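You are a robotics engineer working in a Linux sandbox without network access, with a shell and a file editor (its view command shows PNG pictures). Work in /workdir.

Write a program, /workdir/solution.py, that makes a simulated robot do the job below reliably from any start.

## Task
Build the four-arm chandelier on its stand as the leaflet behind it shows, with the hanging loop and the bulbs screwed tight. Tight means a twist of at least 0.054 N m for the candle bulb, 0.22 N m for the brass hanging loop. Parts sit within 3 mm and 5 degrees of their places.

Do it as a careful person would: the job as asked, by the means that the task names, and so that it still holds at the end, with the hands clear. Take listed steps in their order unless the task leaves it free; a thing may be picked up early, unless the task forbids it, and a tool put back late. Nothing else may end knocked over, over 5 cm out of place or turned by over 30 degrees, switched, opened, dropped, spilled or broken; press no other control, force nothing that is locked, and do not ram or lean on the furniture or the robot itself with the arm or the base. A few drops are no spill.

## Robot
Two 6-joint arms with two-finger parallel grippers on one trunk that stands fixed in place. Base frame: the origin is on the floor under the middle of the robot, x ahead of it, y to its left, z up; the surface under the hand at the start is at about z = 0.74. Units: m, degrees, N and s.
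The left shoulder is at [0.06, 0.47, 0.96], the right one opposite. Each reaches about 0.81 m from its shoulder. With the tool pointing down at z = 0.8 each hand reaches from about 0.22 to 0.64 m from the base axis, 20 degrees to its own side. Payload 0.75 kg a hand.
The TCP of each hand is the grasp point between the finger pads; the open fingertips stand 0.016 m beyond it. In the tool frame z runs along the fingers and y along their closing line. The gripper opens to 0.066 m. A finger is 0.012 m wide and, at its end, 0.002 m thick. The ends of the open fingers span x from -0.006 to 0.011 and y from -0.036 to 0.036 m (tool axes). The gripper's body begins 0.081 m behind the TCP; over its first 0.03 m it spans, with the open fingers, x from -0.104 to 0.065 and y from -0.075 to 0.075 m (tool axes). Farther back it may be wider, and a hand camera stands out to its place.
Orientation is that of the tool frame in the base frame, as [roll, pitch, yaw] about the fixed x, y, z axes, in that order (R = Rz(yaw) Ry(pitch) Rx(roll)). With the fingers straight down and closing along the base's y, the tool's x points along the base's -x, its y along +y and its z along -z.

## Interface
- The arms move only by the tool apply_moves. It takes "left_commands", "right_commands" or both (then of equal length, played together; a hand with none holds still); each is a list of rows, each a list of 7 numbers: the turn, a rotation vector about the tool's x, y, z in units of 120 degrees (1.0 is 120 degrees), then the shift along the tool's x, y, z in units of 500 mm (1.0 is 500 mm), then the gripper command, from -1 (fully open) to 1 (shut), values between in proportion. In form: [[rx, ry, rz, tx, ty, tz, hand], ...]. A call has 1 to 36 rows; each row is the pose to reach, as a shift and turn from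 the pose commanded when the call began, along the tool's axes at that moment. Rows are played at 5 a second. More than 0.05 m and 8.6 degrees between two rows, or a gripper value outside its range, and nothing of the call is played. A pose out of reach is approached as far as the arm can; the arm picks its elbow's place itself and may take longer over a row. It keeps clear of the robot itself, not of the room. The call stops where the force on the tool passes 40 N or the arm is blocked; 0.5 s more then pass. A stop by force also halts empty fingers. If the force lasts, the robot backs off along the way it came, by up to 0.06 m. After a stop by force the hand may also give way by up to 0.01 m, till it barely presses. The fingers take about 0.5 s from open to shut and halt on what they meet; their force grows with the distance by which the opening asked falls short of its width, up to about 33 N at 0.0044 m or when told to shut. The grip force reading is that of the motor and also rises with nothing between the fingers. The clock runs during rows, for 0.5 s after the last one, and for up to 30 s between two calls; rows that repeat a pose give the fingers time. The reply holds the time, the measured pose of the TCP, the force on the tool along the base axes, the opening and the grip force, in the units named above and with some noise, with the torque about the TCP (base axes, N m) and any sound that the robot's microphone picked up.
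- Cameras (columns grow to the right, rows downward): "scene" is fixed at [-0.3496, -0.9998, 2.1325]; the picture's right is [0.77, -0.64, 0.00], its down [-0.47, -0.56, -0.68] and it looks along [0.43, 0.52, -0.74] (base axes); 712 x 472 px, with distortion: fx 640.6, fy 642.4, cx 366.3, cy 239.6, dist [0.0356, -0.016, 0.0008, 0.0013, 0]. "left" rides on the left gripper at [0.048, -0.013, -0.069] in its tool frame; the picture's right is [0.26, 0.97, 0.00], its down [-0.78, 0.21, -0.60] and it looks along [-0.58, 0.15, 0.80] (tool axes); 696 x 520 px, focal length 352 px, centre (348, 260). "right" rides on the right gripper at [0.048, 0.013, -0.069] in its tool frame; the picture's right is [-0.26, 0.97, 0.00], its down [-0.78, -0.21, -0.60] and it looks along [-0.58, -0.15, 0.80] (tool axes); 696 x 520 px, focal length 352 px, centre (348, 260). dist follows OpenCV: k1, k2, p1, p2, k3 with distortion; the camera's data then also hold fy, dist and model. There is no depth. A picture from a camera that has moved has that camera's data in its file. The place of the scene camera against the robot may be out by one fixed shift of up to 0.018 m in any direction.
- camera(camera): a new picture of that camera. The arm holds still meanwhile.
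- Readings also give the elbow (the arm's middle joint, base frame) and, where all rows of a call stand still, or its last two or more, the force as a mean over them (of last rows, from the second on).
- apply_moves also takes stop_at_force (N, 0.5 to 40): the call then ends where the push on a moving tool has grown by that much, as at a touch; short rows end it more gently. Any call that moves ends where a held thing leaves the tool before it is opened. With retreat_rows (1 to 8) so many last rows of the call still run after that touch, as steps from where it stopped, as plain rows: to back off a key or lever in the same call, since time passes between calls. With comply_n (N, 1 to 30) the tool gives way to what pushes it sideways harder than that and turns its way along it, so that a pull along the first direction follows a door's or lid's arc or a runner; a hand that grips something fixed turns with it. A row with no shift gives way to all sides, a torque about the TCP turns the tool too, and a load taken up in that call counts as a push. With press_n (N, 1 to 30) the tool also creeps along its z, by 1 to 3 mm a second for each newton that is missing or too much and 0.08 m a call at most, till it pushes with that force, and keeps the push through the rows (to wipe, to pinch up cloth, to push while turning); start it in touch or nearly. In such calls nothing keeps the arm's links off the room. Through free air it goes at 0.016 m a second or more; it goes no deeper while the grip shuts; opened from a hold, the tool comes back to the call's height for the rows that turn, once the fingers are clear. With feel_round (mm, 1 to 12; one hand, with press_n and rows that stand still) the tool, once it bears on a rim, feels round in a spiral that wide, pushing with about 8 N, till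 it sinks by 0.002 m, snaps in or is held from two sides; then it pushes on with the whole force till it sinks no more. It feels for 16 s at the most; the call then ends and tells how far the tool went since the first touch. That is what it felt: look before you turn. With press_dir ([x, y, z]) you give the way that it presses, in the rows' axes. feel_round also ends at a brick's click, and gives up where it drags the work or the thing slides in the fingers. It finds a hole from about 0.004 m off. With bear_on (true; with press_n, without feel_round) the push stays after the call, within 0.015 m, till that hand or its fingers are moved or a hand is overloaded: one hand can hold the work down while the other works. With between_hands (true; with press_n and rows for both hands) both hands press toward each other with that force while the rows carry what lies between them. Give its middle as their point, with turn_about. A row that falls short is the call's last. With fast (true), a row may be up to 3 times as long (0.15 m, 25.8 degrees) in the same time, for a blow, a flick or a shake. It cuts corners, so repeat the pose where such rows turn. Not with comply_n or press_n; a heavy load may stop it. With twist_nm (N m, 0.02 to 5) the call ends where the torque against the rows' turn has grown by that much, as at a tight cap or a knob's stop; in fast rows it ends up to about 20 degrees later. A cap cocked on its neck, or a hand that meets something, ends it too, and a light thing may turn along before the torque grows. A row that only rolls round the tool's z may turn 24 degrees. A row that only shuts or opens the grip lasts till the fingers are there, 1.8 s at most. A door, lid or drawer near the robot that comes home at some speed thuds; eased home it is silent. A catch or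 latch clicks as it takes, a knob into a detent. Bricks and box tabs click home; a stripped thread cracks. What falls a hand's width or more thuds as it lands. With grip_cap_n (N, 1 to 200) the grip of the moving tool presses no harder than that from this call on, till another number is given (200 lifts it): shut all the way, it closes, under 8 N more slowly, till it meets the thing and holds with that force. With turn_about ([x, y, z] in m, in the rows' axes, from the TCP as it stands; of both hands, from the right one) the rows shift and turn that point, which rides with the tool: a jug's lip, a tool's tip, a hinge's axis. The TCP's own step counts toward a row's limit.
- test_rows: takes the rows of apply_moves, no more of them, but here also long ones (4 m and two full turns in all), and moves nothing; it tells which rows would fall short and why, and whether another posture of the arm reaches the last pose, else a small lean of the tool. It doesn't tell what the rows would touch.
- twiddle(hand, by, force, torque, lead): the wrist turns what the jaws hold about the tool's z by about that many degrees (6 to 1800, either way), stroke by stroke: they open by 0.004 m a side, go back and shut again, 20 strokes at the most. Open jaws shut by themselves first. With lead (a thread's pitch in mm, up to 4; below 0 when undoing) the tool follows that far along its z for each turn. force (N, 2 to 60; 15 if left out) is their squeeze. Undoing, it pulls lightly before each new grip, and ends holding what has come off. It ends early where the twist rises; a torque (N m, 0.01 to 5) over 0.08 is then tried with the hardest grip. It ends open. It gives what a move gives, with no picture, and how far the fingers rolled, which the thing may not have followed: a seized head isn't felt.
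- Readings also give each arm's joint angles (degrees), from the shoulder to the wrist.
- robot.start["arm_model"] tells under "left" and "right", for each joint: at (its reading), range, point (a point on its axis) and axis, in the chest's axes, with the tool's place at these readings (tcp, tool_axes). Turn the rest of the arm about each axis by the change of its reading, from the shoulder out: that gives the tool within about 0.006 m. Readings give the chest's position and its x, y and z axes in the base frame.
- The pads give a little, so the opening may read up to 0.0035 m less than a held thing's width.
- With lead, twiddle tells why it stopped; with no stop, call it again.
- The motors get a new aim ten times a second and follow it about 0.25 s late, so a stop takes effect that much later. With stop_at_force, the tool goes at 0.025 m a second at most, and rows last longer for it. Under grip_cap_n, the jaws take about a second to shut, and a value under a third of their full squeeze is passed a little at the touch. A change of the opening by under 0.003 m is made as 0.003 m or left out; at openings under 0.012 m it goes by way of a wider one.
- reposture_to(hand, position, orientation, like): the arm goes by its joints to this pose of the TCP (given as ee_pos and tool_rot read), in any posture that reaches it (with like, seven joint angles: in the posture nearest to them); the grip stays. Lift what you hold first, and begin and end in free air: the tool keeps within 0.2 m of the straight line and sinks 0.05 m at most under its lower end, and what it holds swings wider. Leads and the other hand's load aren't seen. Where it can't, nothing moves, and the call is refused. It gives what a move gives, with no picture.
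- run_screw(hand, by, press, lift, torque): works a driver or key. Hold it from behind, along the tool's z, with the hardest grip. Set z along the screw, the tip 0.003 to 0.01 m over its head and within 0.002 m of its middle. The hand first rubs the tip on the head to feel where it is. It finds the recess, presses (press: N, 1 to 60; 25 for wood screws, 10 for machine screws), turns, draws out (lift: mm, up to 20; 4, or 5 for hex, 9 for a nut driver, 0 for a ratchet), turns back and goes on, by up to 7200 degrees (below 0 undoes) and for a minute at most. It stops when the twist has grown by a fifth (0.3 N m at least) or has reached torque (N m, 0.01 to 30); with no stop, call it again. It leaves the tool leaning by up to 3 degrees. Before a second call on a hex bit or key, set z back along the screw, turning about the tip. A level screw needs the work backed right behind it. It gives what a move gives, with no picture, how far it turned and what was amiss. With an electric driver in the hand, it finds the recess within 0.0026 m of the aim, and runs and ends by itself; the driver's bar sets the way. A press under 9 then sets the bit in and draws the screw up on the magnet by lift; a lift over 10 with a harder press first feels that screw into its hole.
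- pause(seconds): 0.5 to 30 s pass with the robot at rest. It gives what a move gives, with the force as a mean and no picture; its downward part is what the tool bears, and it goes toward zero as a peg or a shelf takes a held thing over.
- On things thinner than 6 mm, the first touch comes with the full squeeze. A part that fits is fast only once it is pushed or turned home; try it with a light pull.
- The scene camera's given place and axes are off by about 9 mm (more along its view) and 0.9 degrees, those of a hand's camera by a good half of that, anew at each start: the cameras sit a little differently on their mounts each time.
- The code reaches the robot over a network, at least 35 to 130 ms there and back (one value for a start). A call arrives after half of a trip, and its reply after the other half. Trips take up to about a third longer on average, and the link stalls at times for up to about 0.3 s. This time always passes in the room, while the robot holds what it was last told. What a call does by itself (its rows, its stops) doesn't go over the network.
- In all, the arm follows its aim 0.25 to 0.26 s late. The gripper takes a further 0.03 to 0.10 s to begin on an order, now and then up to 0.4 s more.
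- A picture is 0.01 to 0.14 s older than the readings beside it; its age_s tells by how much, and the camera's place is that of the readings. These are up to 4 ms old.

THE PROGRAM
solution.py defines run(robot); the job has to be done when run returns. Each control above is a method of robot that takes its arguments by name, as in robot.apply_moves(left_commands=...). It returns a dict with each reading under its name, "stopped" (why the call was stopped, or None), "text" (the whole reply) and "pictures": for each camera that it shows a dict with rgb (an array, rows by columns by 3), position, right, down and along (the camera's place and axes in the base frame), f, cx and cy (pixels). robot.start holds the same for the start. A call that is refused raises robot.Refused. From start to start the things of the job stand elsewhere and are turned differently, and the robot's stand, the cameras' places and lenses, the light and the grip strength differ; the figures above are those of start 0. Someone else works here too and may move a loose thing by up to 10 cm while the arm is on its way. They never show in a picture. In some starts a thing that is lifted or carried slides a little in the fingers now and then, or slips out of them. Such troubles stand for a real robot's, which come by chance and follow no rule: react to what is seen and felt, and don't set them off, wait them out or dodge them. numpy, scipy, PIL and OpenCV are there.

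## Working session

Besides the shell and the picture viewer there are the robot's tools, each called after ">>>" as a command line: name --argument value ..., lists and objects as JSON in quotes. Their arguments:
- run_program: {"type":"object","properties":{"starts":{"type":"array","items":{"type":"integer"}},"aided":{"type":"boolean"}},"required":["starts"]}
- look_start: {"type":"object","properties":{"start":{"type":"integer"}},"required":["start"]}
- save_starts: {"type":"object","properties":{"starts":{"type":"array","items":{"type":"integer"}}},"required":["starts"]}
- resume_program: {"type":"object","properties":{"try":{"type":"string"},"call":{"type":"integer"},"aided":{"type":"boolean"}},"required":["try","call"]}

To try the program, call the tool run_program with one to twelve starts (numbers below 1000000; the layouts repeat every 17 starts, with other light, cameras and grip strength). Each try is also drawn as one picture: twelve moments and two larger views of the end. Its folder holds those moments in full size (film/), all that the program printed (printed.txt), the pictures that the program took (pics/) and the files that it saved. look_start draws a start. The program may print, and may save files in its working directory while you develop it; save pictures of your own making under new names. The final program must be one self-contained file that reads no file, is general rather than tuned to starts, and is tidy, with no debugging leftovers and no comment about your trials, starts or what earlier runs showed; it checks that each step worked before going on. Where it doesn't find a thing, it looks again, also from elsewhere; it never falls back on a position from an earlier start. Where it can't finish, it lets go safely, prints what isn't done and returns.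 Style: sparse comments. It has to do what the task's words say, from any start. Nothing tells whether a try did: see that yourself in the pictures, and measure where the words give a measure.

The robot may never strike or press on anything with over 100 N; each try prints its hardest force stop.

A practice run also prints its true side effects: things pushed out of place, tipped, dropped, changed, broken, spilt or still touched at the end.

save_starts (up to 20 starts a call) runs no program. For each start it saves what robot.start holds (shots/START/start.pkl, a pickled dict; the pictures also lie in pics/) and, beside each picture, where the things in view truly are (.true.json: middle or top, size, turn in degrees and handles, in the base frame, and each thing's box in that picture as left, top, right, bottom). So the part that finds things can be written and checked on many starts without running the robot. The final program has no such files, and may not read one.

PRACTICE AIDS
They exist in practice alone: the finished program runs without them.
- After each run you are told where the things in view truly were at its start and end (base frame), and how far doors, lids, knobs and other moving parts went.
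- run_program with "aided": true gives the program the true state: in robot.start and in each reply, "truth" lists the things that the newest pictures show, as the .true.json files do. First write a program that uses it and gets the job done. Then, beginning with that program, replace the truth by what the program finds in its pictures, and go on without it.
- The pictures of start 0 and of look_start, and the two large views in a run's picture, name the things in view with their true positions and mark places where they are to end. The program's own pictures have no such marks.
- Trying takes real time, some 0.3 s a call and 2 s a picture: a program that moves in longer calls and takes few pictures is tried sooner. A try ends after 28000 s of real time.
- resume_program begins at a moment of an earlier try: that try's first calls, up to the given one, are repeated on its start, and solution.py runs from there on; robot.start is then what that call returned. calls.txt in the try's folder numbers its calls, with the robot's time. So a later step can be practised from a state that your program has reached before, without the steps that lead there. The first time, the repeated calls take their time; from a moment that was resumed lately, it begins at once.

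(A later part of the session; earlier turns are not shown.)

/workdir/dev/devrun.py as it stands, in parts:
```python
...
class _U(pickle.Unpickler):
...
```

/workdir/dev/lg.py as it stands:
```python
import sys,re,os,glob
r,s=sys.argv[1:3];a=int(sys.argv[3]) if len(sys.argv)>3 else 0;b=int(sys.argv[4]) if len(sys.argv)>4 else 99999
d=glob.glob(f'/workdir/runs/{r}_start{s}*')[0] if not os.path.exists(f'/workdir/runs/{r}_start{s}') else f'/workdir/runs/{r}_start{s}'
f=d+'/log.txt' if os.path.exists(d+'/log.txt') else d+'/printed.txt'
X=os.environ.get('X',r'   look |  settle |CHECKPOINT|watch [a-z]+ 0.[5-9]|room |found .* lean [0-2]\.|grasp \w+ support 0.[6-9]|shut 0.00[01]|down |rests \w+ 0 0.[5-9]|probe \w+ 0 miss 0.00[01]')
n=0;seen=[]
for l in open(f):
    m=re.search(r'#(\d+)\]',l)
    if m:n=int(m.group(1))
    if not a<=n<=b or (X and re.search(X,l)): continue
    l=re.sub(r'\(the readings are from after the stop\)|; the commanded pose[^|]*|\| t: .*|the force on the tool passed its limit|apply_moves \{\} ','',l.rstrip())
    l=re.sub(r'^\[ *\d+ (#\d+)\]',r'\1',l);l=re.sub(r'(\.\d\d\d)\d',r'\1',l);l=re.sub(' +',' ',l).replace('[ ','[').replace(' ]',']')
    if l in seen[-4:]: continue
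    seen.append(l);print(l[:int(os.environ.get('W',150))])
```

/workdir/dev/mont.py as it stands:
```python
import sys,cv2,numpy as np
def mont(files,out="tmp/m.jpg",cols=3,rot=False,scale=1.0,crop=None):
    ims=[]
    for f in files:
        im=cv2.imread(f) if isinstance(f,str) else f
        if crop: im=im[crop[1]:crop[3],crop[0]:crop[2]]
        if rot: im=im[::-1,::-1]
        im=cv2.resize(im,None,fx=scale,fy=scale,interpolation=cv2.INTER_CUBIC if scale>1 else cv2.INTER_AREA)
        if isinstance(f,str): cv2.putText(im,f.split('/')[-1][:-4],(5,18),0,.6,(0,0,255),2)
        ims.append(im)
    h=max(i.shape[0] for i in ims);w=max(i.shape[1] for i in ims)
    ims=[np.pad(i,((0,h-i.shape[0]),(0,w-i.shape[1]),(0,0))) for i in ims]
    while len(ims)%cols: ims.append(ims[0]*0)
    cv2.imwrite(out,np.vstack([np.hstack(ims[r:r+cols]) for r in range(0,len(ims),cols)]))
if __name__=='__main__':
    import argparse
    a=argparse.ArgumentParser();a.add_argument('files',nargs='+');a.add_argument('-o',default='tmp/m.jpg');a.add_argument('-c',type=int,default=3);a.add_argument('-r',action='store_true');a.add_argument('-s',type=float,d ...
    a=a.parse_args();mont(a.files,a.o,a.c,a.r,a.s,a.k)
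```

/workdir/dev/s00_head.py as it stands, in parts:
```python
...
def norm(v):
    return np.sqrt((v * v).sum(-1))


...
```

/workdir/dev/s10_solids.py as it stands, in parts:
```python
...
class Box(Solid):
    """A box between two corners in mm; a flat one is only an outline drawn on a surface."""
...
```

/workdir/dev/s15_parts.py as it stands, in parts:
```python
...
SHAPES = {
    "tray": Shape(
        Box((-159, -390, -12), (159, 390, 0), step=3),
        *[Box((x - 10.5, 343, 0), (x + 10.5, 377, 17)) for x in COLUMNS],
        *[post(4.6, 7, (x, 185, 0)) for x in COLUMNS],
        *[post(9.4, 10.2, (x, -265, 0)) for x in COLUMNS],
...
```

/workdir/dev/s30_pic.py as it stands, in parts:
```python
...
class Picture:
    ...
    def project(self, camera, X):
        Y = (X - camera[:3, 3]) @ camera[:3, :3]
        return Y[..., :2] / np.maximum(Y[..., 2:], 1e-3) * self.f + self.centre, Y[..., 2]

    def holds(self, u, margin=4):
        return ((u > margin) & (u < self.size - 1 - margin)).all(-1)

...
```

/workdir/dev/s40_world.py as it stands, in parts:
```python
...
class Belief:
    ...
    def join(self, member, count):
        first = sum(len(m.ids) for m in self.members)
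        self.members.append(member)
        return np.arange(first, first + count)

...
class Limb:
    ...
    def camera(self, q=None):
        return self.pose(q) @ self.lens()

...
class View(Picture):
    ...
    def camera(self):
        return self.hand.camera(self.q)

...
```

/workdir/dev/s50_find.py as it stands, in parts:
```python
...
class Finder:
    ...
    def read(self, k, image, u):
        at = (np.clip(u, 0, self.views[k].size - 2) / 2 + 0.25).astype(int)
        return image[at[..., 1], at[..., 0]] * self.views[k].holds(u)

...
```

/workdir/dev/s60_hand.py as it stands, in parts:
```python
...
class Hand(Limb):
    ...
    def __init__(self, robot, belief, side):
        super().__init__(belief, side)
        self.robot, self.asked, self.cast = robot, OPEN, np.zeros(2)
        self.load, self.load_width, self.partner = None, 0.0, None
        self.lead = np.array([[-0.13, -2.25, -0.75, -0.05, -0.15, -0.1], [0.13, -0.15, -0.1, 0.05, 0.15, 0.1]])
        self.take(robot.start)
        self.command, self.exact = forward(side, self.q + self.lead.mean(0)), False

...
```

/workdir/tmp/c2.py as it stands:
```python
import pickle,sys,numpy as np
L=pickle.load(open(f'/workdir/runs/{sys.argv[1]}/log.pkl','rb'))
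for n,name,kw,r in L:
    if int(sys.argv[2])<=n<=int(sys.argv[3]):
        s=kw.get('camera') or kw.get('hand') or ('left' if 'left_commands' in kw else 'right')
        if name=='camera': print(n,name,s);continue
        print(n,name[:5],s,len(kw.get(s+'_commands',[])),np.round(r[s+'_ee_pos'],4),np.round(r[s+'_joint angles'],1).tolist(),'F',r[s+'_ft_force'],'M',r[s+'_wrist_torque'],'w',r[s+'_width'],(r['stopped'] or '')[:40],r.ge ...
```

```bash
cd /workdir; cat > tmp/a1.py <<'E'
import pickle,re,sys,glob,numpy as np
run=sys.argv[1]
for s in sys.argv[2:]:
    d=f'runs/{run}_start{s}'
    L={n:(name,kw,r) for n,name,kw,r in pickle.load(open(d+'/log.pkl','rb'))}
    import os
    txt=open(d+'/log.txt' if os.path.exists(d+'/log.txt') else d+'/printed.txt').read()
    def st(n):
        r=L[n][2];B=[t for t in r['truth'] if 'body' in t['name']]
        if not B: return 'nobody'
        B=B[0];side='left' if 'left_commands' in L[n0][1] else 'right'
        ee=np.array(L[n0][2][side+'_ee_pos'])
        A=[t for t in r['truth'] if 'arm' in t['name']]
        if not A: return 'noarm'
        a=min(A,key=lambda t:np.linalg.norm(np.array(t['centre'])-ee))
        v=(np.array(a['centre'])-B['centre'])[:2]*1000
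        ang=np.degrees(np.arctan2(v[1],v[0]));k=np.round((ang-B['yaw']-45)/90);al=np.radians(B['yaw']+45+90*k)
        u=np.array([np.cos(al),np.sin(al)])
        return f"r{v@u-77.5:+.0f} t{u[0]*v[1]-u[1]*v[0]:+.0f} y{(a['yaw']-np.degrees(al)+180)%360-180:+.0f} T{a['tilt']} z{(a['centre'][2]-.8575)*1000:+.0f}"
    for m in re.finditer(r'#(\d+)\] (probe arm \d miss (\S+) depth (\S+)|down arm height (\S+))',txt):
        n0=int(m.group(1));side='L' if 'left_commands' in L[n0][1] else 'R'
        if m.group(3): print(s,n0,side,'probe',m.group(4),'|',st(n0-1),'|',st(n0))
        else: print(s,n0,side,'   down',m.group(5),'|',st(n0),'|',st(n0+1),'|',st(n0+2))
E
python tmp/a1.py 023 12 2 5 7 8 16 11
```

```text
12 94 L probe 0.0170 | r+1 t-0 y+0 T0 z+21 | r+0 t+1 y-1 T3 z+8
12 95 L    down 0.0034 | r+0 t+1 y-1 T4 z+5 | r+0 t+1 y+0 T3 z+5 | r+0 t+1 y+0 T3 z+5
12 119 L probe 0.0202 | r+0 t-0 y+1 T1 z+24 | r-0 t-1 y+0 T1 z+1
12 120 L    down -0.0027 | r+0 t-0 y+0 T1 z-3 | r+0 t-0 y+0 T1 z-3 | r+0 t-0 y+0 T1 z-3
12 156 R probe 0.0089 | r-1 t+0 y+1 T1 z+27 | r-1 t+0 y+0 T0 z+15
12 157 R    down 0.0012 | r-1 t+0 y+0 T0 z+2 | r+0 t-0 y+0 T1 z-3 | r+0 t-0 y+0 T1 z-3
12 192 R probe 0.0107 | r-1 t+0 y+0 T0 z+25 | r-1 t+0 y+1 T0 z+11
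12 193 R    down -0.0015 | r-0 t+1 y+1 T0 z-3 | r+0 t-0 y+0 T1 z-3 | r+0 t-0 y+0 T1 z-3
2 109 R probe 0.0091 | r-2 t+0 y+0 T1 z+21 | r+0 t+0 y+0 T0 z+14
2 110 R    down -0.0024 | r+0 t+1 y+0 T1 z-3 | r+0 t+0 y+0 T1 z-3 | r+0 t+0 y+0 T1 z-3
2 153 R probe 0.0102 | r-1 t+0 y+0 T0 z+23 | r+1 t-1 y-1 T4 z+16
2 154 R    down -0.0006 | r+3 t-1 y+0 T7 z+5 | r+2 t-1 y+0 T5 z+7 | r+1 t-1 y+0 T4 z+8
2 189 R probe 0.0106 | r+0 t+1 y+0 T0 z+23 | r-1 t+1 y+0 T1 z+10
2 190 R    down -0.0018 | r-1 t+1 y+1 T1 z-3 | r+0 t+0 y+0 T1 z-3 | r+0 t+0 y+0 T1 z-3
2 212 L probe 0.0111 | r+377 t-214 y+173 T1 z-45 | r+377 t-214 y+172 T1 z-60
2 213 L    down 0.0002 | r+376 t-215 y+172 T1 z-64 | r+376 t-215 y+172 T0 z-64 | r+376 t-215 y+172 T0 z-64
2 245 R probe 0.0117 | r-1 t-2 y-1 T0 z+24 | r-1 t-1 y+0 T0 z+10
2 246 R    down -0.0017 | r+0 t-1 y-1 T0 z-2 | r+0 t-1 y+0 T1 z-3 | r+0 t-1 y+0 T1 z-3
5 112 L probe 0.0159 | r-1 t+2 y-3 T3 z+25 | r-1 t+1 y-3 T9 z+13
5 113 L    down 0.0016 | r-2 t+1 y-2 T12 z+11 | r-3 t+1 y+0 T20 z+5 | r+27 t-2 y+14 T80 z-48
5 137 L probe 0.0054 | r-1 t+0 y+0 T1 z+30 | r-4 t+0 y+0 T4 z+18
5 138 L    down 0.0020 | r-5 t-0 y+0 T13 z+11 | r-6 t-0 y+1 T22 z+4 | r+74 t+22 y+146 T93 z-96
5 165 L probe 0.0119 | r+0 t-1 y+0 T0 z+22 | r-0 t-0 y+0 T0 z+9
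5 166 L    down -0.0002 | r-0 t-0 y+0 T0 z-2 | r+0 t-1 y+0 T1 z-3 | r+0 t-1 y+0 T1 z-3
7 119 L probe 0.0121 | r-0 t-1 y+0 T0 z+24 | r-0 t-1 y+0 T0 z+9
7 120 L    down -0.0010 | r-1 t-0 y+0 T1 z-3 | r-1 t-0 y+0 T1 z-3 | r-1 t-0 y+0 T1 z-3
7 138 L probe 0.0110 | r-1 t-0 y-1 T0 z+24 | r-0 t-1 y-1 T1 z+10
7 139 L    down -0.0013 | r-0 t-1 y-1 T0 z-2 | r+1 t-1 y+0 T1 z-3 | r+1 t-1 y+0 T1 z-3
7 171 R probe 0.0071 | r-1 t-1 y-1 T1 z+24 | r-4 t-0 y+0 T5 z+17
7 172 R    down 0.0041 | r-5 t+1 y+0 T12 z+11 | r-6 t+1 y-1 T21 z+5 | r-1 t-0 y+0 T1 z-3
7 207 R probe 0.0132 | r-2 t-0 y+0 T0 z+24 | r+0 t+0 y+0 T0 z+8
7 208 R    down -0.0008 | r-0 t+1 y+1 T0 z-2 | r+0 t+0 y+0 T1 z-3 | r+0 t+0 y+0 T1 z-3
8 109 L probe 0.0053 | r-2 t-6 y+5 T2 z+28 | r-3 t-7 y+6 T5 z+18
8 110 L    down 0.0087 | r-4 t-8 y+7 T11 z+13 | r+68 t-66 y+126 T97 z-97 | r+68 t-66 y+126 T97 z-97
8 135 L probe 0.0128 | r-1 t+1 y+2 T2 z+19 | r-1 t+1 y+1 T1 z+7
8 136 L    down -0.0026 | r+0 t+1 y+1 T2 z-4 | r+0 t+1 y+0 T1 z-3 | r+0 t+1 y+0 T1 z-3
8 158 L probe 0.0071 | r-2 t-0 y+1 T0 z+21 | r+2 t-2 y-2 T3 z+17
8 159 L    down 0.0070 | r+4 t-4 y-3 T8 z+12 | r+6 t-4 y+1 T13 z+6 | r+37 t-43 y+92 T97 z-90
8 204 R probe 0.0112 | r+0 t+1 y+1 T0 z+24 | r-1 t+1 y+1 T1 z+11
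8 205 R    down -0.0013 | r-1 t+1 y+1 T1 z-2 | r+0 t+1 y+0 T1 z-3 | r+0 t+1 y+0 T1 z-3
8 287 L probe 0.0110 | r+368 t-69 y-177 T1 z-45 | r+370 t-68 y-175 T13 z-52
8 288 L    down -0.0029 | r+370 t-70 y-175 T15 z-60 | r+368 t-58 y-176 T86 z-86 | r+368 t-58 y-176 T86 z-86
8 339 R probe 0.0104 | r+0 t+1 y+1 T0 z+24 | r+0 t+1 y+0 T1 z+12
8 340 R    down -0.0022 | r+0 t+1 y+1 T0 z-2 | r+0 t+1 y+0 T1 z-3 | r+0 t+1 y+0 T1 z-3
16 123 L probe 0.0092 | r-1 t+0 y-1 T1 z+23 | r+2 t-1 y-3 T4 z+16
16 124 L    down 0.0057 | r+4 t-2 y-4 T8 z+12 | r+6 t-4 y+0 T13 z+5 | r+5 t-6 y+0 T15 z+6
16 147 L probe 0.0082 | r-1 t+0 y+0 T0 z+23 | r+2 t-1 y-2 T4 z+16
16 148 L    down 0.0067 | r+4 t-3 y-4 T8 z+12 | r+6 t-3 y+0 T12 z+6 | r+35 t+46 y-94 T108 z-99
16 171 L probe 0.0079 | r-1 t+1 y+0 T0 z+23 | r-3 t+0 y+0 T5 z+17
16 172 L    down 0.0087 | r-4 t-1 y-1 T9 z+13 | r-6 t-0 y+0 T21 z+5 | r+5 t-3 y-4 T54 z-35
16 199 L probe 0.0051 | r-3 t+0 y+0 T7 z+32 | r-2 t-1 y-1 T9 z+30
16 200 L    down 0.0177 | r-2 t-1 y-2 T10 z+29 | r+3 t-1 y-4 T56 z-37 | r+3 t-1 y-4 T56 z-37
11 175 L probe 0.0028 | r-3 t-22 y-16 T0 z+24 | r-6 t-22 y-17 T4 z+20
11 184 L probe 0.0123 | r-4 t-22 y-16 T1 z+22 | r-4 t-18 y-25 T19 z+15
11 185 L    down 0.0035 | r-5 t-16 y-31 T31 z+10 | r+13 t+89 y+143 T97 z-97 | r+13 t+89 y+143 T97 z-97
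11 214 L probe 0.0034 | r-4 t-22 y-18 T4 z+22 | r-5 t-19 y-17 T5 z+18
11 222 L probe 0.0012 | r-3 t-21 y-15 T1 z+21 | r-5 t-20 y-14 T3 z+19
11 231 L probe 0.0020 | r-7 t-28 y-12 T4 z+21 | r-7 t-25 y-11 T6 z+19
11 240 L probe 0.0016 | r-7 t-30 y-9 T4 z+21 | r-4 t-28 y-9 T8 z+18
11 246 L probe 0.0035 | r-6 t-27 y-10 T6 z+21 | r-5 t-25 y-10 T10 z+16
11 254 L probe 0.0007 | r-6 t-27 y-9 T4 z+21 | r-7 t-24 y-10 T6 z+19
11 264 L probe 0.0128 | r+303 t-103 y+179 T5 z-49 | r+305 t-102 y+179 T5 z-64
11 265 L    down 0.0034 | r+303 t-103 y+179 T7 z-64 | r+310 t-129 y-165 T77 z-85 | r+310 t-129 y-165 T77 z-85
11 291 L probe 0.0035 | r-5 t-21 y-15 T1 z+24 | r-5 t-19 y-15 T2 z+20
11 299 L probe 0.0029 | r-4 t-21 y-15 T1 z+23 | r-4 t-19 y-14 T3 z+20
11 307 L probe 0.0035 | r-5 t-20 y-15 T1 z+26 | r-5 t-18 y-14 T3 z+19
11 316 L probe 0.0034 | r-4 t-22 y-12 T2 z+24 | r-3 t-21 y-13 T4 z+19
11 324 L probe 0.0014 | r-4 t-20 y-14 T1 z+22 | r-2 t-17 y-15 T3 z+20
11 333 L probe 0.0065 | r-5 t-19 y-15 T1 z+24 | r-3 t-16 y-16 T7 z+18
11 334 L    down 0.0086 | r-2 t-12 y-28 T23 z+13 | r+13 t+89 y+143 T97 z-97 | r+13 t+89 y+143 T97 z-97
11 359 L probe 0.0024 | r-4 t-20 y-15 T1 z+22 | r-5 t-18 y-15 T4 z+19
11 367 L probe 0.0091 | r-5 t-19 y-15 T0 z+23 | r-4 t-19 y-13 T6 z+17
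11 368 L    down 0.0112 | r-5 t-18 y-12 T8 z+15 | r-7 t-17 y-13 T23 z+3 | r+13 t+89 y+143 T97 z-97
```

```bash
cd /workdir; python tmp/c2.py 023_start16 119 126; python tmp/c2.py 023_start16 145 150;  python tmp/c2.py 023_start2 151 156; python tmp/c2.py 023_start12 92 97
```

```text
119 apply left 2 [ 0.337  -0.0114  0.9072] [59.0, 44.8, 0.0, 49.8, 3.2, 84.6, 66.3] F [-6.0, 12.5, -0.8] M [-0.24, -0.02, -0.02] w 0.018  
120 apply left 2 [ 0.3372 -0.0119  0.9078] [59.0, 44.9, 0.0, 49.6, 3.1, 84.7, 66.3] F [-12.9, 20.6, -4.5] M [-0.36, -0.08, 0.01] w 0.018  
121 apply left 2 [ 0.3362 -0.0118  0.9083] [59.0, 44.9, 0.0, 49.4, 3.3, 85.1, 66.3] F [4.9, -8.5, -0.2] M [0.27, 0.14, 0.01] w 0.018  
122 apply left 2 [ 0.337  -0.0121  0.9073] [59.0, 44.9, 0.0, 49.7, 3.2, 84.7, 66.3] F [10.0, -15.6, 1.4] M [0.24, 0.26, 0.0] w 0.018  
123 apply left 6 [ 0.3403 -0.0086  0.8961] [58.6, 44.9, 0.0, 51.7, 2.9, 82.7, 66.0] F [-2.4, 7.1, 6.3] M [-0.04, 0.01, -0.05] w 0.0184  
124 apply left 4 [ 0.3429 -0.0058  0.8883] [58.3, 45.0, 0.0, 53.0, 2.7, 81.3, 66.0] F [2.4, 5.6, 14.2] M [0.14, 0.43, -0.1] w 0.0194  
125 apply left 4 [ 0.3424 -0.0063  0.885 ] [58.3, 45.3, 0.0, 53.1, 2.7, 81.1, 66.0] F [5.3, -9.3, -0.7] M [-0.16, 0.0, 0.02] w 0.0303  
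126 apply left 5 [ 3.935e-01 -7.000e-04  8.873e-01] [53.7, 52.7, 0.0, 38.8, 2.7, 87.9, 61.2] F [-11.4, 15.2, -1.5] M [-0.14, -0.11, 0.03] w 0.0303  
145 camera left
146 apply left 2 [ 0.3286 -0.0128  0.908 ] [59.6, 44.0, 0.0, 51.2, 3.7, 84.1, -112.8] F [1.3, -1.8, -0.4] M [0.19, 0.02, -0.01] w 0.018  
147 apply left 6 [ 0.3322 -0.0096  0.8972] [59.2, 44.0, 0.0, 53.2, 3.4, 82.1, -112.8] F [-1.4, 7.9, 7.8] M [0.18, 0.21, -0.02] w 0.0184  
148 apply left 4 [ 0.3355 -0.007   0.8892] [58.9, 44.2, 0.0, 54.5, 3.1, 80.7, -112.6] F [-0.1, 7.7, 15.8] M [0.15, 0.37, 0.01] w 0.0194  
149 apply left 4 [ 0.3345 -0.0073  0.8851] [59.0, 44.6, 0.0, 54.4, 3.1, 80.7, -112.6] F [6.9, -11.9, -1.7] M [0.06, 0.12, 0.04] w 0.0303  
150 apply left 5 [ 0.3337 -0.0083  0.9335] [59.0, 43.4, 0.0, 47.4, 3.3, 88.8, -112.7] F [2.2, -3.7, -6.3] M [-0.22, -0.22, 0.04] w 0.0303  
151 apply right 2 [ 0.3125 -0.2435  0.9126] [42.4, 3.1, 0.0, 115.6, -1.0, 61.2, 127.9] F [0.8, -0.7, 4.0] M [-0.1, 0.12, 0.03] w 0.0182  
152 apply right 2 [ 0.3124 -0.244   0.9108] [42.4, 3.4, 0.0, 115.6, -1.0, 61.3, 128.0] F [-4.2, -3.3, 0.4] M [0.19, -0.25, 0.04] w 0.0182  
153 apply right 5 [ 0.309  -0.2421  0.8994] [42.8, 4.4, 0.0, 116.8, -0.5, 59.3, 128.2] F [-7.9, -1.3, 15.0] M [-0.31, -0.04, 0.07] w 0.0182  
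154 apply right 4 [ 0.3068 -0.2419  0.8862] [42.9, 5.6, 0.0, 118.3, -0.4, 56.6, 127.8] F [-11.0, -0.5, 17.3] M [-0.27, -0.01, 0.1] w 0.0189  
155 apply right 4 [ 0.3078 -0.2438  0.8839] [42.7, 5.9, 0.0, 118.3, -0.6, 56.6, 127.8] F [1.2, -0.8, -6.6] M [0.16, -0.32, 0.04] w 0.0298  
156 apply right 5 [ 0.3092 -0.2433  0.9373] [42.6, 0.7, 0.0, 113.4, -0.4, 66.0, 127.5] F [-0.5, -0.5, -9.1] M [0.15, -0.34, 0.04] w 0.0298  
92 apply left 2 [ 0.3363 -0.0513  0.9072] [67.8, 50.1, 0.0, 41.7, -17.3, 82.7, -122.9] F [-5.4, 15.0, -6.7] M [-0.29, -0.04, -0.06] w 0.0177  
93 apply left 2 [ 0.3358 -0.0509  0.9035] [67.8, 49.8, 0.0, 43.0, -17.3, 81.8, -122.6] F [12.4, -28.8, 0.8] M [0.19, -0.02, 0.07] w 0.0177  
94 apply left 5 [ 0.335  -0.0518  0.8892] [67.9, 51.2, 0.0, 43.0, -17.3, 81.2, -121.9] F [-5.4, 11.4, 4.8] M [0.16, 0.12, 0.16] w 0.0177  
95 apply left 3 [ 0.3345 -0.0518  0.8854] [68.0, 50.4, 0.0, 45.3, -17.5, 79.0, -121.3] F [6.9, -20.2, 7.8] M [0.27, 0.37, 0.13] w 0.0177  
96 apply left 4 [ 0.3351 -0.0517  0.8881] [68.0, 50.5, 0.0, 44.7, -17.6, 79.7, -121.3] F [-8.9, 21.8, -4.3] M [-0.25, -0.17, -0.06] w 0.0297  
97 apply left 5 [ 0.3243 -0.0515  0.9357] [69.0, 48.8, 0.0, 38.9, -17.5, 87.4, -122.4] F [0.5, -0.4, -8.0] M [-0.26, -0.2, -0.09] w 0.0297  
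```

```bash
cd /workdir; ls runs/023_start11/v_1[67]*.jpg; X='CHECKP' W=160 python dev/lg.py 023 11 150 190
```

```text
runs/023_start11/v_160.jpg
runs/023_start11/v_167.jpg
runs/023_start11/v_169.jpg
runs/023_start11/v_171.jpg
runs/023_start11/v_179.jpg
#157 look 153 right tra0.59 bal0.89 pan0.66 sle0.65 sle0.50 bul0.86 bul0.84 fin0.99 fin0.99
#157 look 155 right tra0.74 arm0.65 arm0.70 arm0.70 bea0.83 loo0.92 pan0.72 pan0.71 sle0.86 fin0.99 fin0.99
#157 look 157 right tra0.65 pla0.94 bal0.71 bea0.72 fin0.89 fin1.00
#157 look 153 right tra0.63 bod0.61 bal0.83 pan0.57 sle0.73 sle0.57 bul0.86 bul0.80 fin0.99 fin0.99
#157 look 155 right tra0.73 bod0.70 arm0.67 arm0.72 arm0.70 bea0.80 loo0.91 pan0.73 pan0.71 sle0.86 fin0.99 fin1.00
#157 look 157 right tra0.89 bod0.55 pla0.94 bal0.93 bea0.77 fin0.90 fin1.00
#157 found body [0.407 -0.195 0.752] lean 0.300 yaw -7 score 0.610
#157 room bead 0.553 0.014
#157 room baluster 0.037 0.025
#157 room bulb 0.035 0.025
#157 room sleeve 0.000 0.025
#157 room pan 0.000 0.025
#157 room pan 0.242 0.025
#157 plan arm left cost 2.602 take 0.562 grip 8 fit
#160 look 160 left tra0.33 arm0.73 arm0.77
#160 grasp arm support 0.733 moved [0.9 0.2 0. -0. 0.1 0.5]
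#161 settle [2.029 -2.287 8.566] q [0.05 -0.71 -0.6 0.02 0.6 0.28]
#162 settle [1.417 -0.977 5.266] q [-0.04 -0.63 -0.04 0.03 0.06 0.08]
#163 settle [0.173 -0.747 2.444] q [0.05 -0.26 -0.06 0.02 0.11 -0.05]
#164 settle [0.159 -0.029 0.231] q [-0.06 0.08 -0.17 0.11 0.17 -0.15]
#165 shut 0.000 width 0.017 for 0.018
#167 look 167 left tra0.70 arm0.79
#167 watch arm 0.793 [1.2 0.2 -0.8 -0.2 -0. -0.2]
#167 deliver arm left 2.043 fit
#169 look 169 left tra0.53 bod0.77 arm0.79
#169 watch arm 0.794 [0.1 -0.1 -0. 0. 0. -0.]
#170 settle [0.939 0.192 -1.107] q [-0.08 0.11 0.03 -0.02 -0.19 -0.17]
#171 look 171 left tra0.52 bod0.75 arm0.77
#171 watch arm 0.765 [0. -0.1 0. 0. 0. -0.]
#172 settle [-0.478 -0.429 -0.045] q [0.04 -0.01 0.03 0.05 -0.07 -0.06]
#173 settle [-0.38 -0.729 0.255] q [0.06 0.01 -0.03 0.01 -0.1 0.32]
#174 settle [-0.178 -0.033 -0.055] q [0.03 -0.02 0.05 -0.05 -0.03 0.16]
#175 probe arm 0 miss 0.000 depth 0.002
#177 settle [0.343 -0.72 2.969] q [0.01 -0.25 0.02 -0.04 -0.2 0.37]
#178 settle [0.328 1.262 1.009] q [-0.01 -0.05 -0.16 -0.21 0.51 0.16]
#179 look 179 left tra0.57 bod0.76 arm0.81
#179 watch arm 0.808 [4.6 2.1 -3.2 -1.5 4.3 0.3]
#180 settle [-0.153 -1.727 0.035] q [0.13 0.41 -0.74 -0.14 0.23 0.22]
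#181 settle [0.875 -1.144 1.852] q [0.01 0.2 -0.66 -0.07 0.18 -0.3]
#182 settle [-0.31 -0.138 1.685] q [0.02 -0.46 0.65 -0. -0.5 -0.27]
#183 settle [-0.512 0.251 2.067] q [0.03 -0.32 0.25 -0. 0. -0.06]
#184 probe arm 1 miss 0.002 depth 0.012
#185 down arm height 0.003 drop 0
#188 look 188 left tra0.75 bod0.72 arm0.14 bal0.84
#188 rests arm 0 0.139 [0. 0. 0. 0. 0. 0.]
#190 look 190 left tra0.85 bod0.71 arm0.12 pan0.81 pan0.78 fin0.99 fin0.96
#190 rests arm 1 0.121 [0. 0. 0. 0. 0. 0.]
```

```bash
cd /workdir; cat > tmp/a2.py <<'E'
import pickle,re,sys,glob,numpy as np
from scipy.spatial.transform import Rotation as Ro
run=sys.argv[1]
for s in sys.argv[2:]:
    d=f'runs/{run}_start{s}'
    L={n:(name,kw,r) for n,name,kw,r in pickle.load(open(d+'/log.pkl','rb'))}
    txt=open(d+'/printed.txt').read()
    for m in list(re.finditer(r'#(\d+)\] plan arm (\w+) cost \S+ take \S+ grip (\d+) (\w+)',txt))[:14]:
        n0,side,g=int(m.group(1)),m.group(2),int(m.group(3))
        if g<78: continue
        out=[]
        for n in range(n0+1,n0+24):
            if n not in L: break
            r=L[n][2]
            if side+'_ee_pos' not in r: continue
            w=r[side+'_width']
            if w>0.012 and out: break
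            if w>0.012: continue
            ee=np.array(r[side+'_ee_pos']);A=[t for t in r['truth'] if 'arm' in t['name']]
            if not A: continue
            a=min(A,key=lambda t:np.linalg.norm(np.array(t['centre'])-ee))
            R=Ro.from_euler('xyz',r[side+'_tool_rot'],degrees=True).as_matrix()
            out.append(f"T{a['tilt']}/{np.degrees(np.arccos(-R[2,2])):.0f}")
        print(s,n0,side,g,m.group(4),' '.join(out))
E
python tmp/a2.py 023 12 2 3 5 6 7 8 16 11 4 1
```

```text
12 123 left 101 meet T1/58 T1/58 T1/59 T1/59 T1/59 T1/59 T1/59 T1/59 T1/59
12 160 left 101 meet T0/57 T1/57 T2/55 T2/55 T2/55 T2/55 T2/55 T2/55 T2/55 T2/55
2 76 left 101 meet T1/62 T2/62 T1/61 T1/61 T1/61 T1/61 T1/61 T1/61 T1/61
2 113 left 101 meet T3/62 T2/62 T11/56 T9/57 T9/57 T9/57 T9/57 T8/57 T8/57 T2/64 T3/64 T3/64 T3/65 T3/65
2 157 left 80 meet T3/62 T1/62 T1/60 T1/60 T1/59 T1/59 T1/59 T1/59 T1/59
2 216 left 80 meet T0/62 T1/61 T2/60 T2/60 T2/60 T2/60 T2/60 T3/60
3 160 left 101 meet T1/63 T1/63 T2/65 T2/65 T2/65 T2/65 T2/65 T2/65 T2/65 T2/65 T2/65
3 199 left 101 meet 
3 265 left 141 meet 
6 135 left 101 meet T2/57 T2/57 T50/50 T44/58 T44/58 T63/53 T45/58 T45/58 T45/58 T45/58 T45/58 T45/58 T45/58 T45/58
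7 142 left 101 meet T2/58 T2/58 T4/61 T4/61 T4/61 T4/61 T4/61 T4/61 T5/62
7 179 left 80 meet T2/58 T1/58 T2/60 T2/60 T2/60 T2/60
8 167 left 80 meet T2/58 T2/58 T1/61 T1/61 T1/61 T1/61 T1/61 T1/61 T1/61 T2/61 T2/61 T2/61
8 252 right 135 meet 
8 254 right 135 meet 
8 307 left 134 meet 
16 285 left 132 meet 
16 287 left 132 meet 
16 289 left 132 meet 
16 291 left 132 meet 
11 472 left 131 meet 
11 497 left 130 meet 
4 278 left 101 meet T2/60 T2/59 T2/58 T2/58 T2/58 T2/58 T2/58 T3/58 T3/57
4 313 left 80 meet T2/60 T1/60 T3/60 T3/60 T4/60 T4/60 T4/60 T4/60 T4/60 T4/60
```

```bash
cd /workdir; python dev/mont.py runs/023_start11/v_171.jpg runs/023_start11/v_157.jpg runs/023_start12/v_98.jpg runs/023_start7/v_167.jpg -c 2 -s 1.0 2>&1 | tail -1; ls runs/023_start7/v_16*
```

```text
runs/023_start7/v_163.jpg
runs/023_start7/v_165.jpg
runs/023_start7/v_168.jpg
```

```bash
cd /workdir; python dev/mont.py runs/023_start11/v_171.jpg runs/023_start11/v_157.jpg runs/023_start12/v_98.jpg runs/023_start7/v_168.jpg -c 2 -s 1.0 2>&1 | tail -1; ls -la tmp/m.jpg
```

```text
-rw-r--r-- 1 agent agent 330768 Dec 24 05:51 tmp/m.jpg
```

View /workdir/tmp/m.jpg

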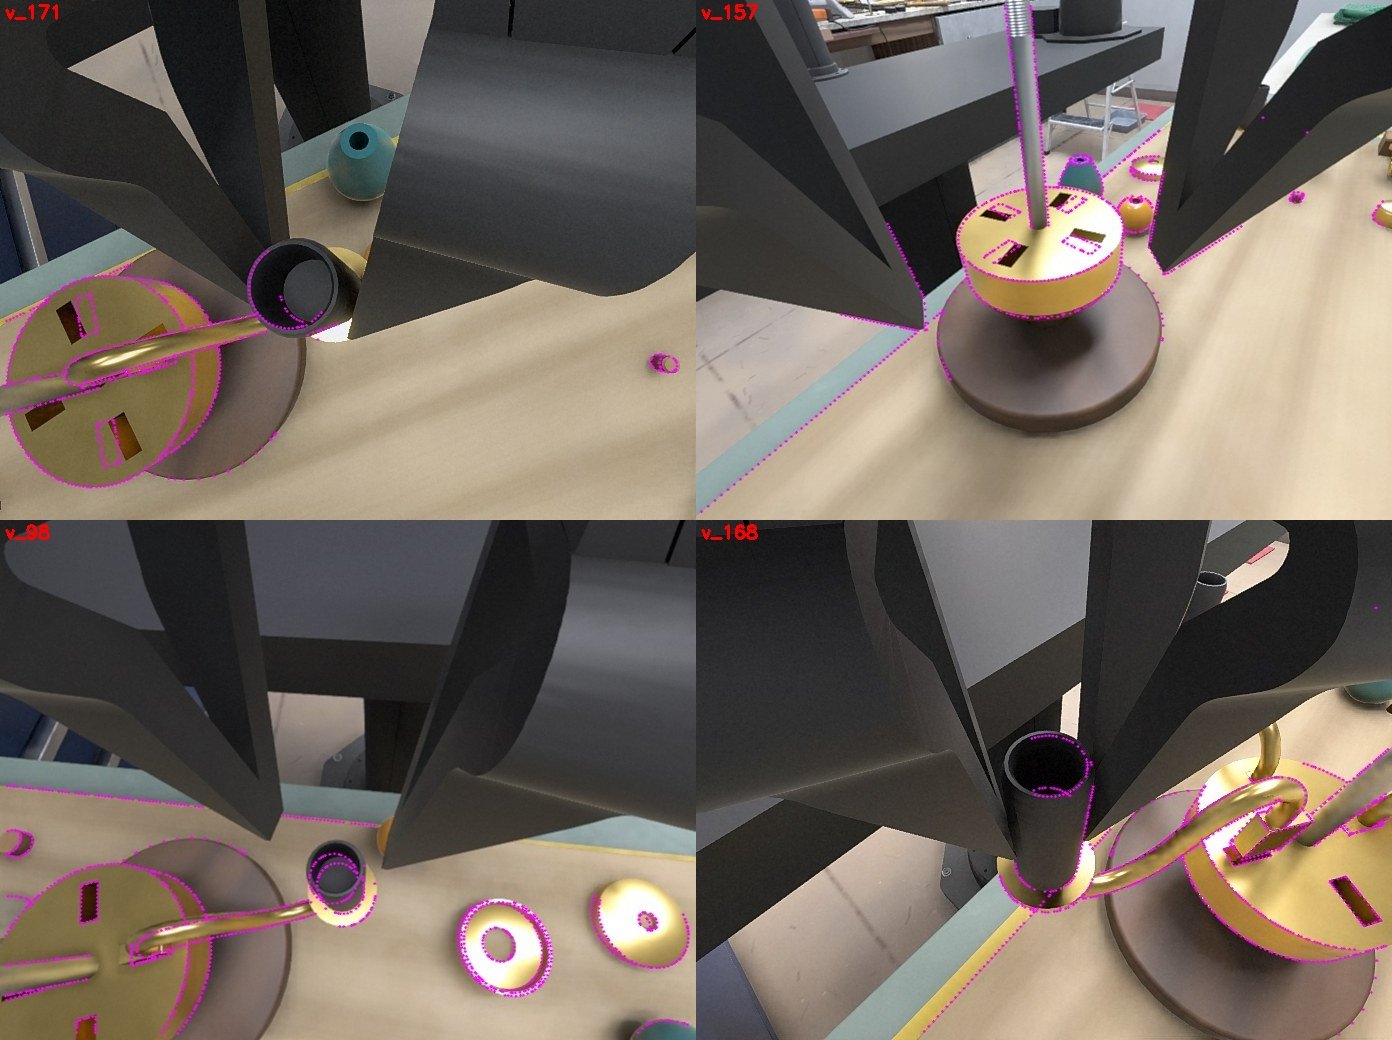

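```bash
cd /workdir; cat > tmp/a3.py <<'E'
import pickle,sys,numpy as np
run=sys.argv[1]
for s in sys.argv[2:]:
    L=pickle.load(open(f'runs/{run}_start{s}/log.pkl','rb'));known=[];hands={}
    print('==',s)
    for n,name,kw,r in L[:330]:
        for sd in('left','right'):
            if sd+'_ee_pos' in r: hands[sd]=np.array(r[sd+'_ee_pos'])
        for t in r.get('truth',[]):
            if 'arm' not in t['name']: continue
            c=np.array(t['centre']);key=(tuple(np.round(c,2)),t['tilt']>30)
            d=min(np.linalg.norm(c-h) for h in hands.values()) if hands else 9
            if d>0.13 and not any(np.linalg.norm(c-k[0])<.012 and abs(t['tilt']-k[1])<10 for k in known):
                known.append((c,t['tilt']));print(n,r.get('t',''),c,'tilt',t['tilt'],'yaw',t['yaw'],'hand',round(d,2))
E
python tmp/a3.py 023 1 3 5 | head -70
```

```text
== 1
1 0.8 [0.331 0.207 0.793] tilt 1 yaw -90.0 hand 0.29
1 0.8 [0.406 0.207 0.793] tilt 1 yaw -90.0 hand 0.31
1 0.8 [0.488 0.191 0.793] tilt 1 yaw 83.0 hand 0.34
1 0.8 [0.554 0.207 0.793] tilt 1 yaw -90.0 hand 0.39
33 83.0 [0.451 0.194 0.772] tilt 73 yaw 81.0 hand 0.35
== 3
1 1.4 [0.331 0.257 0.793] tilt 1 yaw -90.0 hand 0.28
1 1.4 [0.406 0.257 0.793] tilt 1 yaw -90.0 hand 0.28
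1 1.4 [0.481 0.257 0.793] tilt 1 yaw -90.0 hand 0.31
1 1.4 [0.552 0.259 0.793] tilt 1 yaw -66.0 hand 0.35
99 243.5 [0.587 0.277 0.767] tilt 92 yaw -33.0 hand 0.46
140 323.2 [ 0.288 -0.112  0.855] tilt 1 yaw 152.0 hand 0.35
161 360.0 [ 0.393 -0.08   0.855] tilt 1 yaw 62.0 hand 0.4
200 422.2 [ 0.425 -0.184  0.855] tilt 1 yaw -28.0 hand 0.36
306 700.3 [0.306 0.104 0.769] tilt 70 yaw -115.0 hand 0.22
== 5
1 0.8 [0.318 0.249 0.793] tilt 1 yaw 113.0 hand 0.29
1 0.8 [0.406 0.257 0.793] tilt 1 yaw -90.0 hand 0.3
1 0.8 [0.481 0.257 0.793] tilt 1 yaw -90.0 hand 0.33
1 0.8 [0.554 0.257 0.793] tilt 1 yaw -90.0 hand 0.36
31 81.8 [0.325 0.252 0.792] tilt 11 yaw 113.0 hand 0.31
32 82.8 [0.358 0.271 0.77 ] tilt 111 yaw 112.0 hand 0.32
117 251.6 [ 0.387 -0.04   0.761] tilt 97 yaw -177.0 hand 0.15
142 294.0 [ 0.286 -0.025  0.756] tilt 90 yaw -105.0 hand 0.16
172 343.6 [ 0.339 -0.085  0.855] tilt 1 yaw 113.0 hand 0.13
```

```bash
cd /workdir; ls shots | head -30; python dev/mont.py shots/{1,3,5,8,9,15}/pics/*scene.png -c 3 -s 0.9 2>&1 | tail -1
```

```text
0
1
10
11
12
13
14
15
16
2
3
4
5
6
7
8
9
```

```bash
cd /workdir; python - <<'E'
import pickle,numpy as np
for s,c0,N in ((5,[.318,.249,.793],34),(1,[.488,.191,.793],35),(3,[.552,.259,.793],100)):
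    L=pickle.load(open(f'runs/023_start{s}/log.pkl','rb'));last=None;print('==',s)
    for n,name,kw,r in L[:N]:
        for t in r.get('truth',[]):
            if 'arm' in t['name'] and np.linalg.norm(np.array(t['centre'])-c0)<.062:
                k=(t['centre'],t['tilt'],t['yaw'],t['foot_top_z'])
                if k!=last or n>N-5: print(n,name,r.get('t'),*k,r.get('left_ee_pos'),r.get('sound',''))
                last=k
E
```

```text
== 5
1 reposture_to 0.8 [0.318, 0.249, 0.793] 1 113.0 [0.749, 0.836] [0.3449, 0.083, 1.0314] 
30 camera None [0.318, 0.249, 0.793] 1 113.0 [0.749, 0.836] None 
31 apply_moves 81.8 [0.325, 0.252, 0.792] 11 113.0 [0.747, 0.837] [0.2474, 0.421, 1.061] 
32 apply_moves 82.8 [0.358, 0.271, 0.77] 111 112.0 [0.723, 0.817] [0.2474, 0.421, 1.061] 
33 apply_moves 83.8 [0.358, 0.271, 0.77] 113 112.0 [0.722, 0.817] [0.2474, 0.421, 1.061] 
34 apply_moves 84.8 [0.358, 0.271, 0.77] 113 112.0 [0.722, 0.817] [0.2473, 0.421, 1.061] 
== 1
1 reposture_to 0.8 [0.488, 0.191, 0.793] 1 83.0 [0.749, 0.836] [0.2898, -0.0039, 0.9916] 
31 apply_moves 80.7 [0.488, 0.191, 0.793] 1 83.0 [0.749, 0.836] [0.2482, 0.4216, 1.0636] 
32 apply_moves 82.0 [0.488, 0.191, 0.793] 1 83.0 [0.749, 0.836] [0.2482, 0.4216, 1.0636] 
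33 apply_moves 83.0 [0.451, 0.194, 0.772] 73 81.0 [0.741, 0.803] [0.2481, 0.4216, 1.0636] 
34 apply_moves 84.6 [0.448, 0.193, 0.768] 71 80.0 [0.741, 0.796] [0.2481, 0.4216, 1.0637] 
35 apply_moves 86.4 [0.448, 0.193, 0.768] 71 80.0 [0.741, 0.796] [0.2481, 0.4216, 1.0637] 
== 3
1 reposture_to 1.4 [0.552, 0.259, 0.793] 1 -66.0 [0.749, 0.836] [0.3404, 0.0982, 1.0174] 
67 apply_moves 160.0 [0.552, 0.259, 0.793] 2 -66.0 [0.749, 0.836] [0.2462, 0.4196, 1.0633] 
96 camera None [0.552, 0.259, 0.793] 2 -66.0 [0.749, 0.836] None 
97 apply_moves 236.9 [0.552, 0.259, 0.793] 2 -66.0 [0.749, 0.836] [0.2462, 0.4196, 1.0633] 
98 camera None [0.552, 0.259, 0.793] 2 -66.0 [0.749, 0.836] None 
99 apply_moves 243.5 [0.587, 0.277, 0.767] 92 -33.0 [0.735, 0.799] [0.2462, 0.4196, 1.0633] 
100 camera None [0.587, 0.277, 0.767] 92 -33.0 [0.735, 0.799] None 
```

View /workdir/tmp/m.jpg

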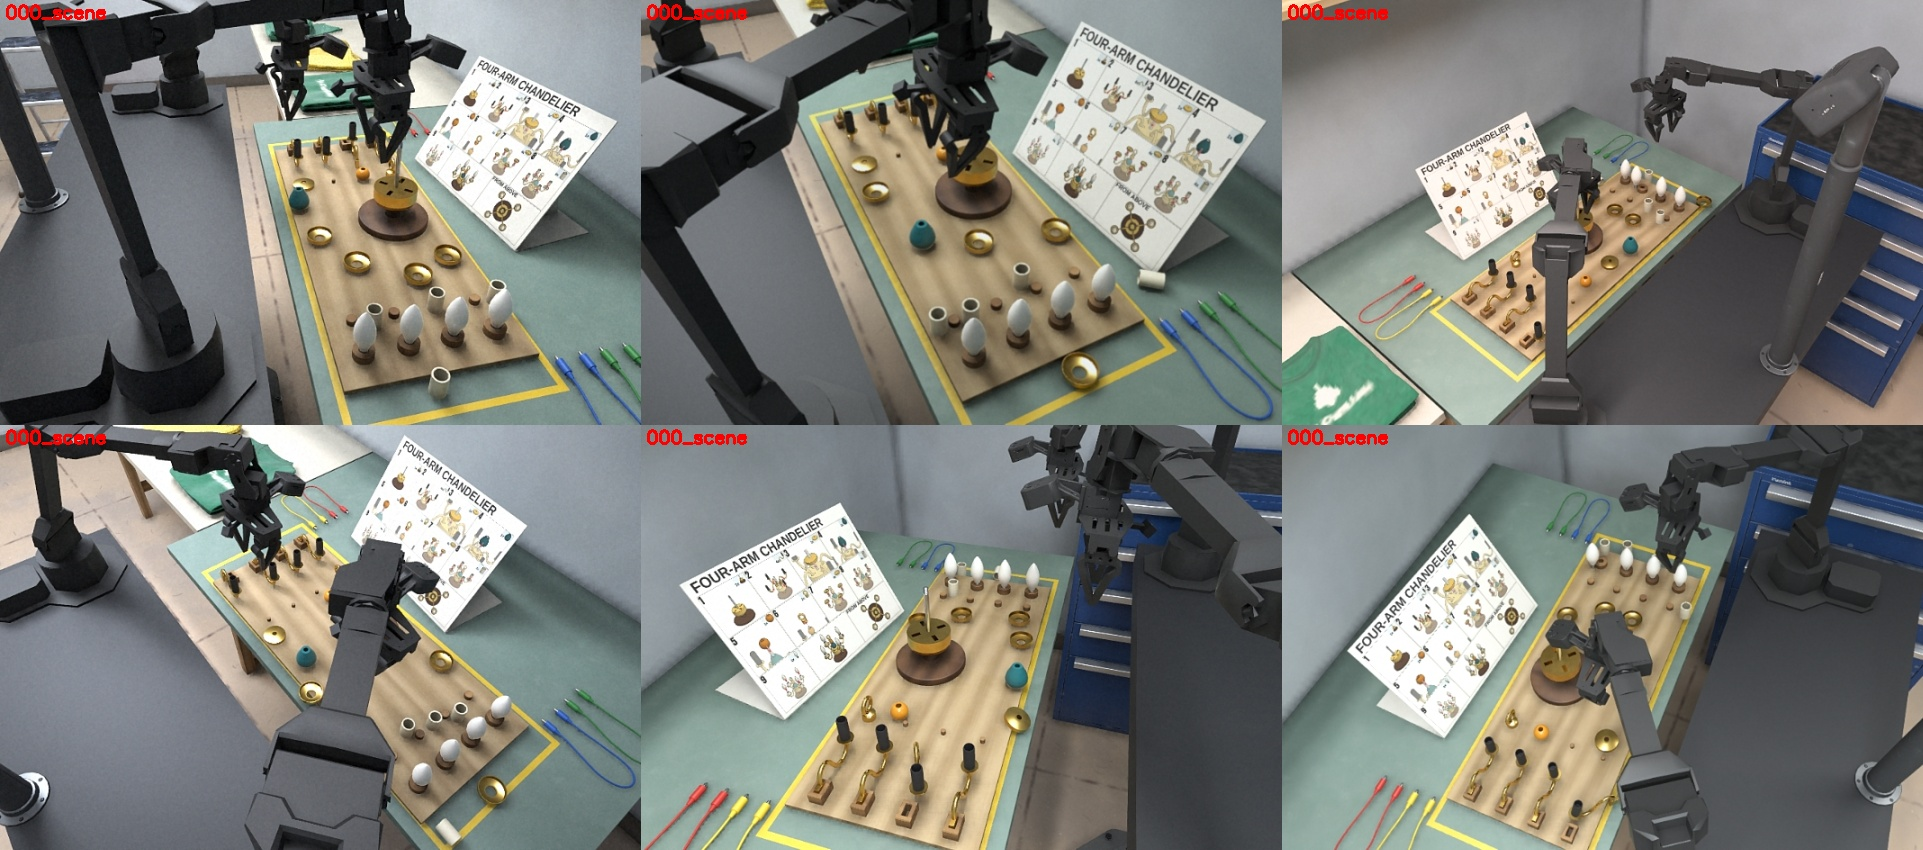

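```bash
cd /workdir; cat dev/lib.py; cat > tmp/p1.py <<'E'
exec(open('dev/lib.py').read())
def snap(run,n):
    with open(f'runs/{run}/b_{n}.pkl','rb') as f:
        u=_U(f);u.robot=None;world,hand,q,width,png,f_,centre=u.load()
    v=View.__new__(View);Picture.__init__(v,dict(rgb=cv2.imdecode(png,1),f=f_,cx=centre[0]+.5,cy=centre[1]+.5));v.hand,v.q,v.width=hand,q,width
    return world,hand,v
if __name__=='__main__':
    ims=[]
    for run,n in [('023_start11',157),('023_start12',98),('023_start7',168),('023_start16',131)]:
        w,h,v=snap(run,n);im=v.rgb[:,:,::-1].copy();im=(255*(im/255.)**.6).astype(np.uint8)
        for lo,hi in eval(sys.argv[1]):
            B=Box(lo,hi,step=10);u,d=v.project(v.camera(),B.points)
            for p in u[(d>.02)&v.holds(u)]: cv2.circle(im,tuple(p.round().astype(int).tolist()),1,(0,0,255),-1)
        ims.append(im[::-1,::-1])
    cv2.imwrite('tmp/m.jpg',np.vstack([np.hstack(ims[:2]),np.hstack(ims[2:])]))
E
export OMP_NUM_THREADS=1 OPENBLAS_NUM_THREADS=1; python tmp/p1.py "[((-200,-600,853),(150,600,893))]"
```

```text
import pickle,sys,json,os,time,glob
for f in sorted(glob.glob('/workdir/dev/s[0-9][0-9]_*.py')): exec(compile(open(f).read(),f,'exec'))
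sys.path.insert(0,'/workdir/dev')
from mont import mont
exec(open('/workdir/dev/devtools.py').read())Traceback (most recent call last):
  File "/workdir/tmp/p1.py", line 10, in <module>
    w,h,v=snap(run,n);im=v.rgb[:,:,::-1].copy();im=(255*(im/255.)**.6).astype(np.uint8)
          ~~~~^^^^^^^
  File "/workdir/tmp/p1.py", line 4, in snap
    u=_U(f);u.robot=None;world,hand,q,width,png,f_,centre=u.load()
      ^^
NameError: name '_U' is not defined
```

```bash
cd /workdir; cat >> dev/lib.py <<'E'

class _U(pickle.Unpickler):
    def persistent_load(s,p): return None if p=='robot' else SHAPES[p[1]]
    def find_class(s,m,n): return globals()[n] if n in globals() and not m.startswith(('numpy','scipy','builtins')) else Job if n=='DevJob' else super().find_class(m,n)
def snap(run,n):
    with open(f'/workdir/runs/{run}/b_{n}.pkl','rb') as f: world,hand,q,width,png,f_,centre=_U(f).load()
    v=View.__new__(View);Picture.__init__(v,dict(rgb=cv2.imdecode(png,1),f=f_,cx=centre[0]+.5,cy=centre[1]+.5));v.hand,v.q,v.width=hand,q,width
    return world,hand,v
def cp(run,n):
    with open(f'/workdir/runs/{run}/cp_{n}.pkl','rb') as f: return _U(f).load()[1]
def tile(ims,c=2,path='/workdir/tmp/m.jpg'):
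    ims=ims+[ims[0]*0]*(-len(ims)%c);cv2.imwrite(path,np.vstack([np.hstack(ims[k:k+c]) for k in range(0,len(ims),c)]))
E
cat > tmp/p1.py <<'E'
exec(open('dev/lib.py').read())
ims=[]
for run,n in [('023_start11',157),('023_start12',98),('023_start7',168),('023_start16',131)]:
    w,h,v=snap(run,n);im=v.rgb[:,:,::-1].copy();im=(255*(im/255.)**.6).astype(np.uint8)
    for lo,hi in eval(sys.argv[1]):
        B=Box(lo,hi,step=10);u,d=v.project(v.camera(),B.points)
        for p in u[(d>.02)&v.holds(u)]: cv2.circle(im,tuple(p.round().astype(int).tolist()),1,(0,0,255),-1)
    ims.append(im[::-1,::-1])
tile(ims)
E
export OMP_NUM_THREADS=1 OPENBLAS_NUM_THREADS=1; python tmp/p1.py "[((-200,-600,853),(150,600,893))]"
```

```text
(no output)
```

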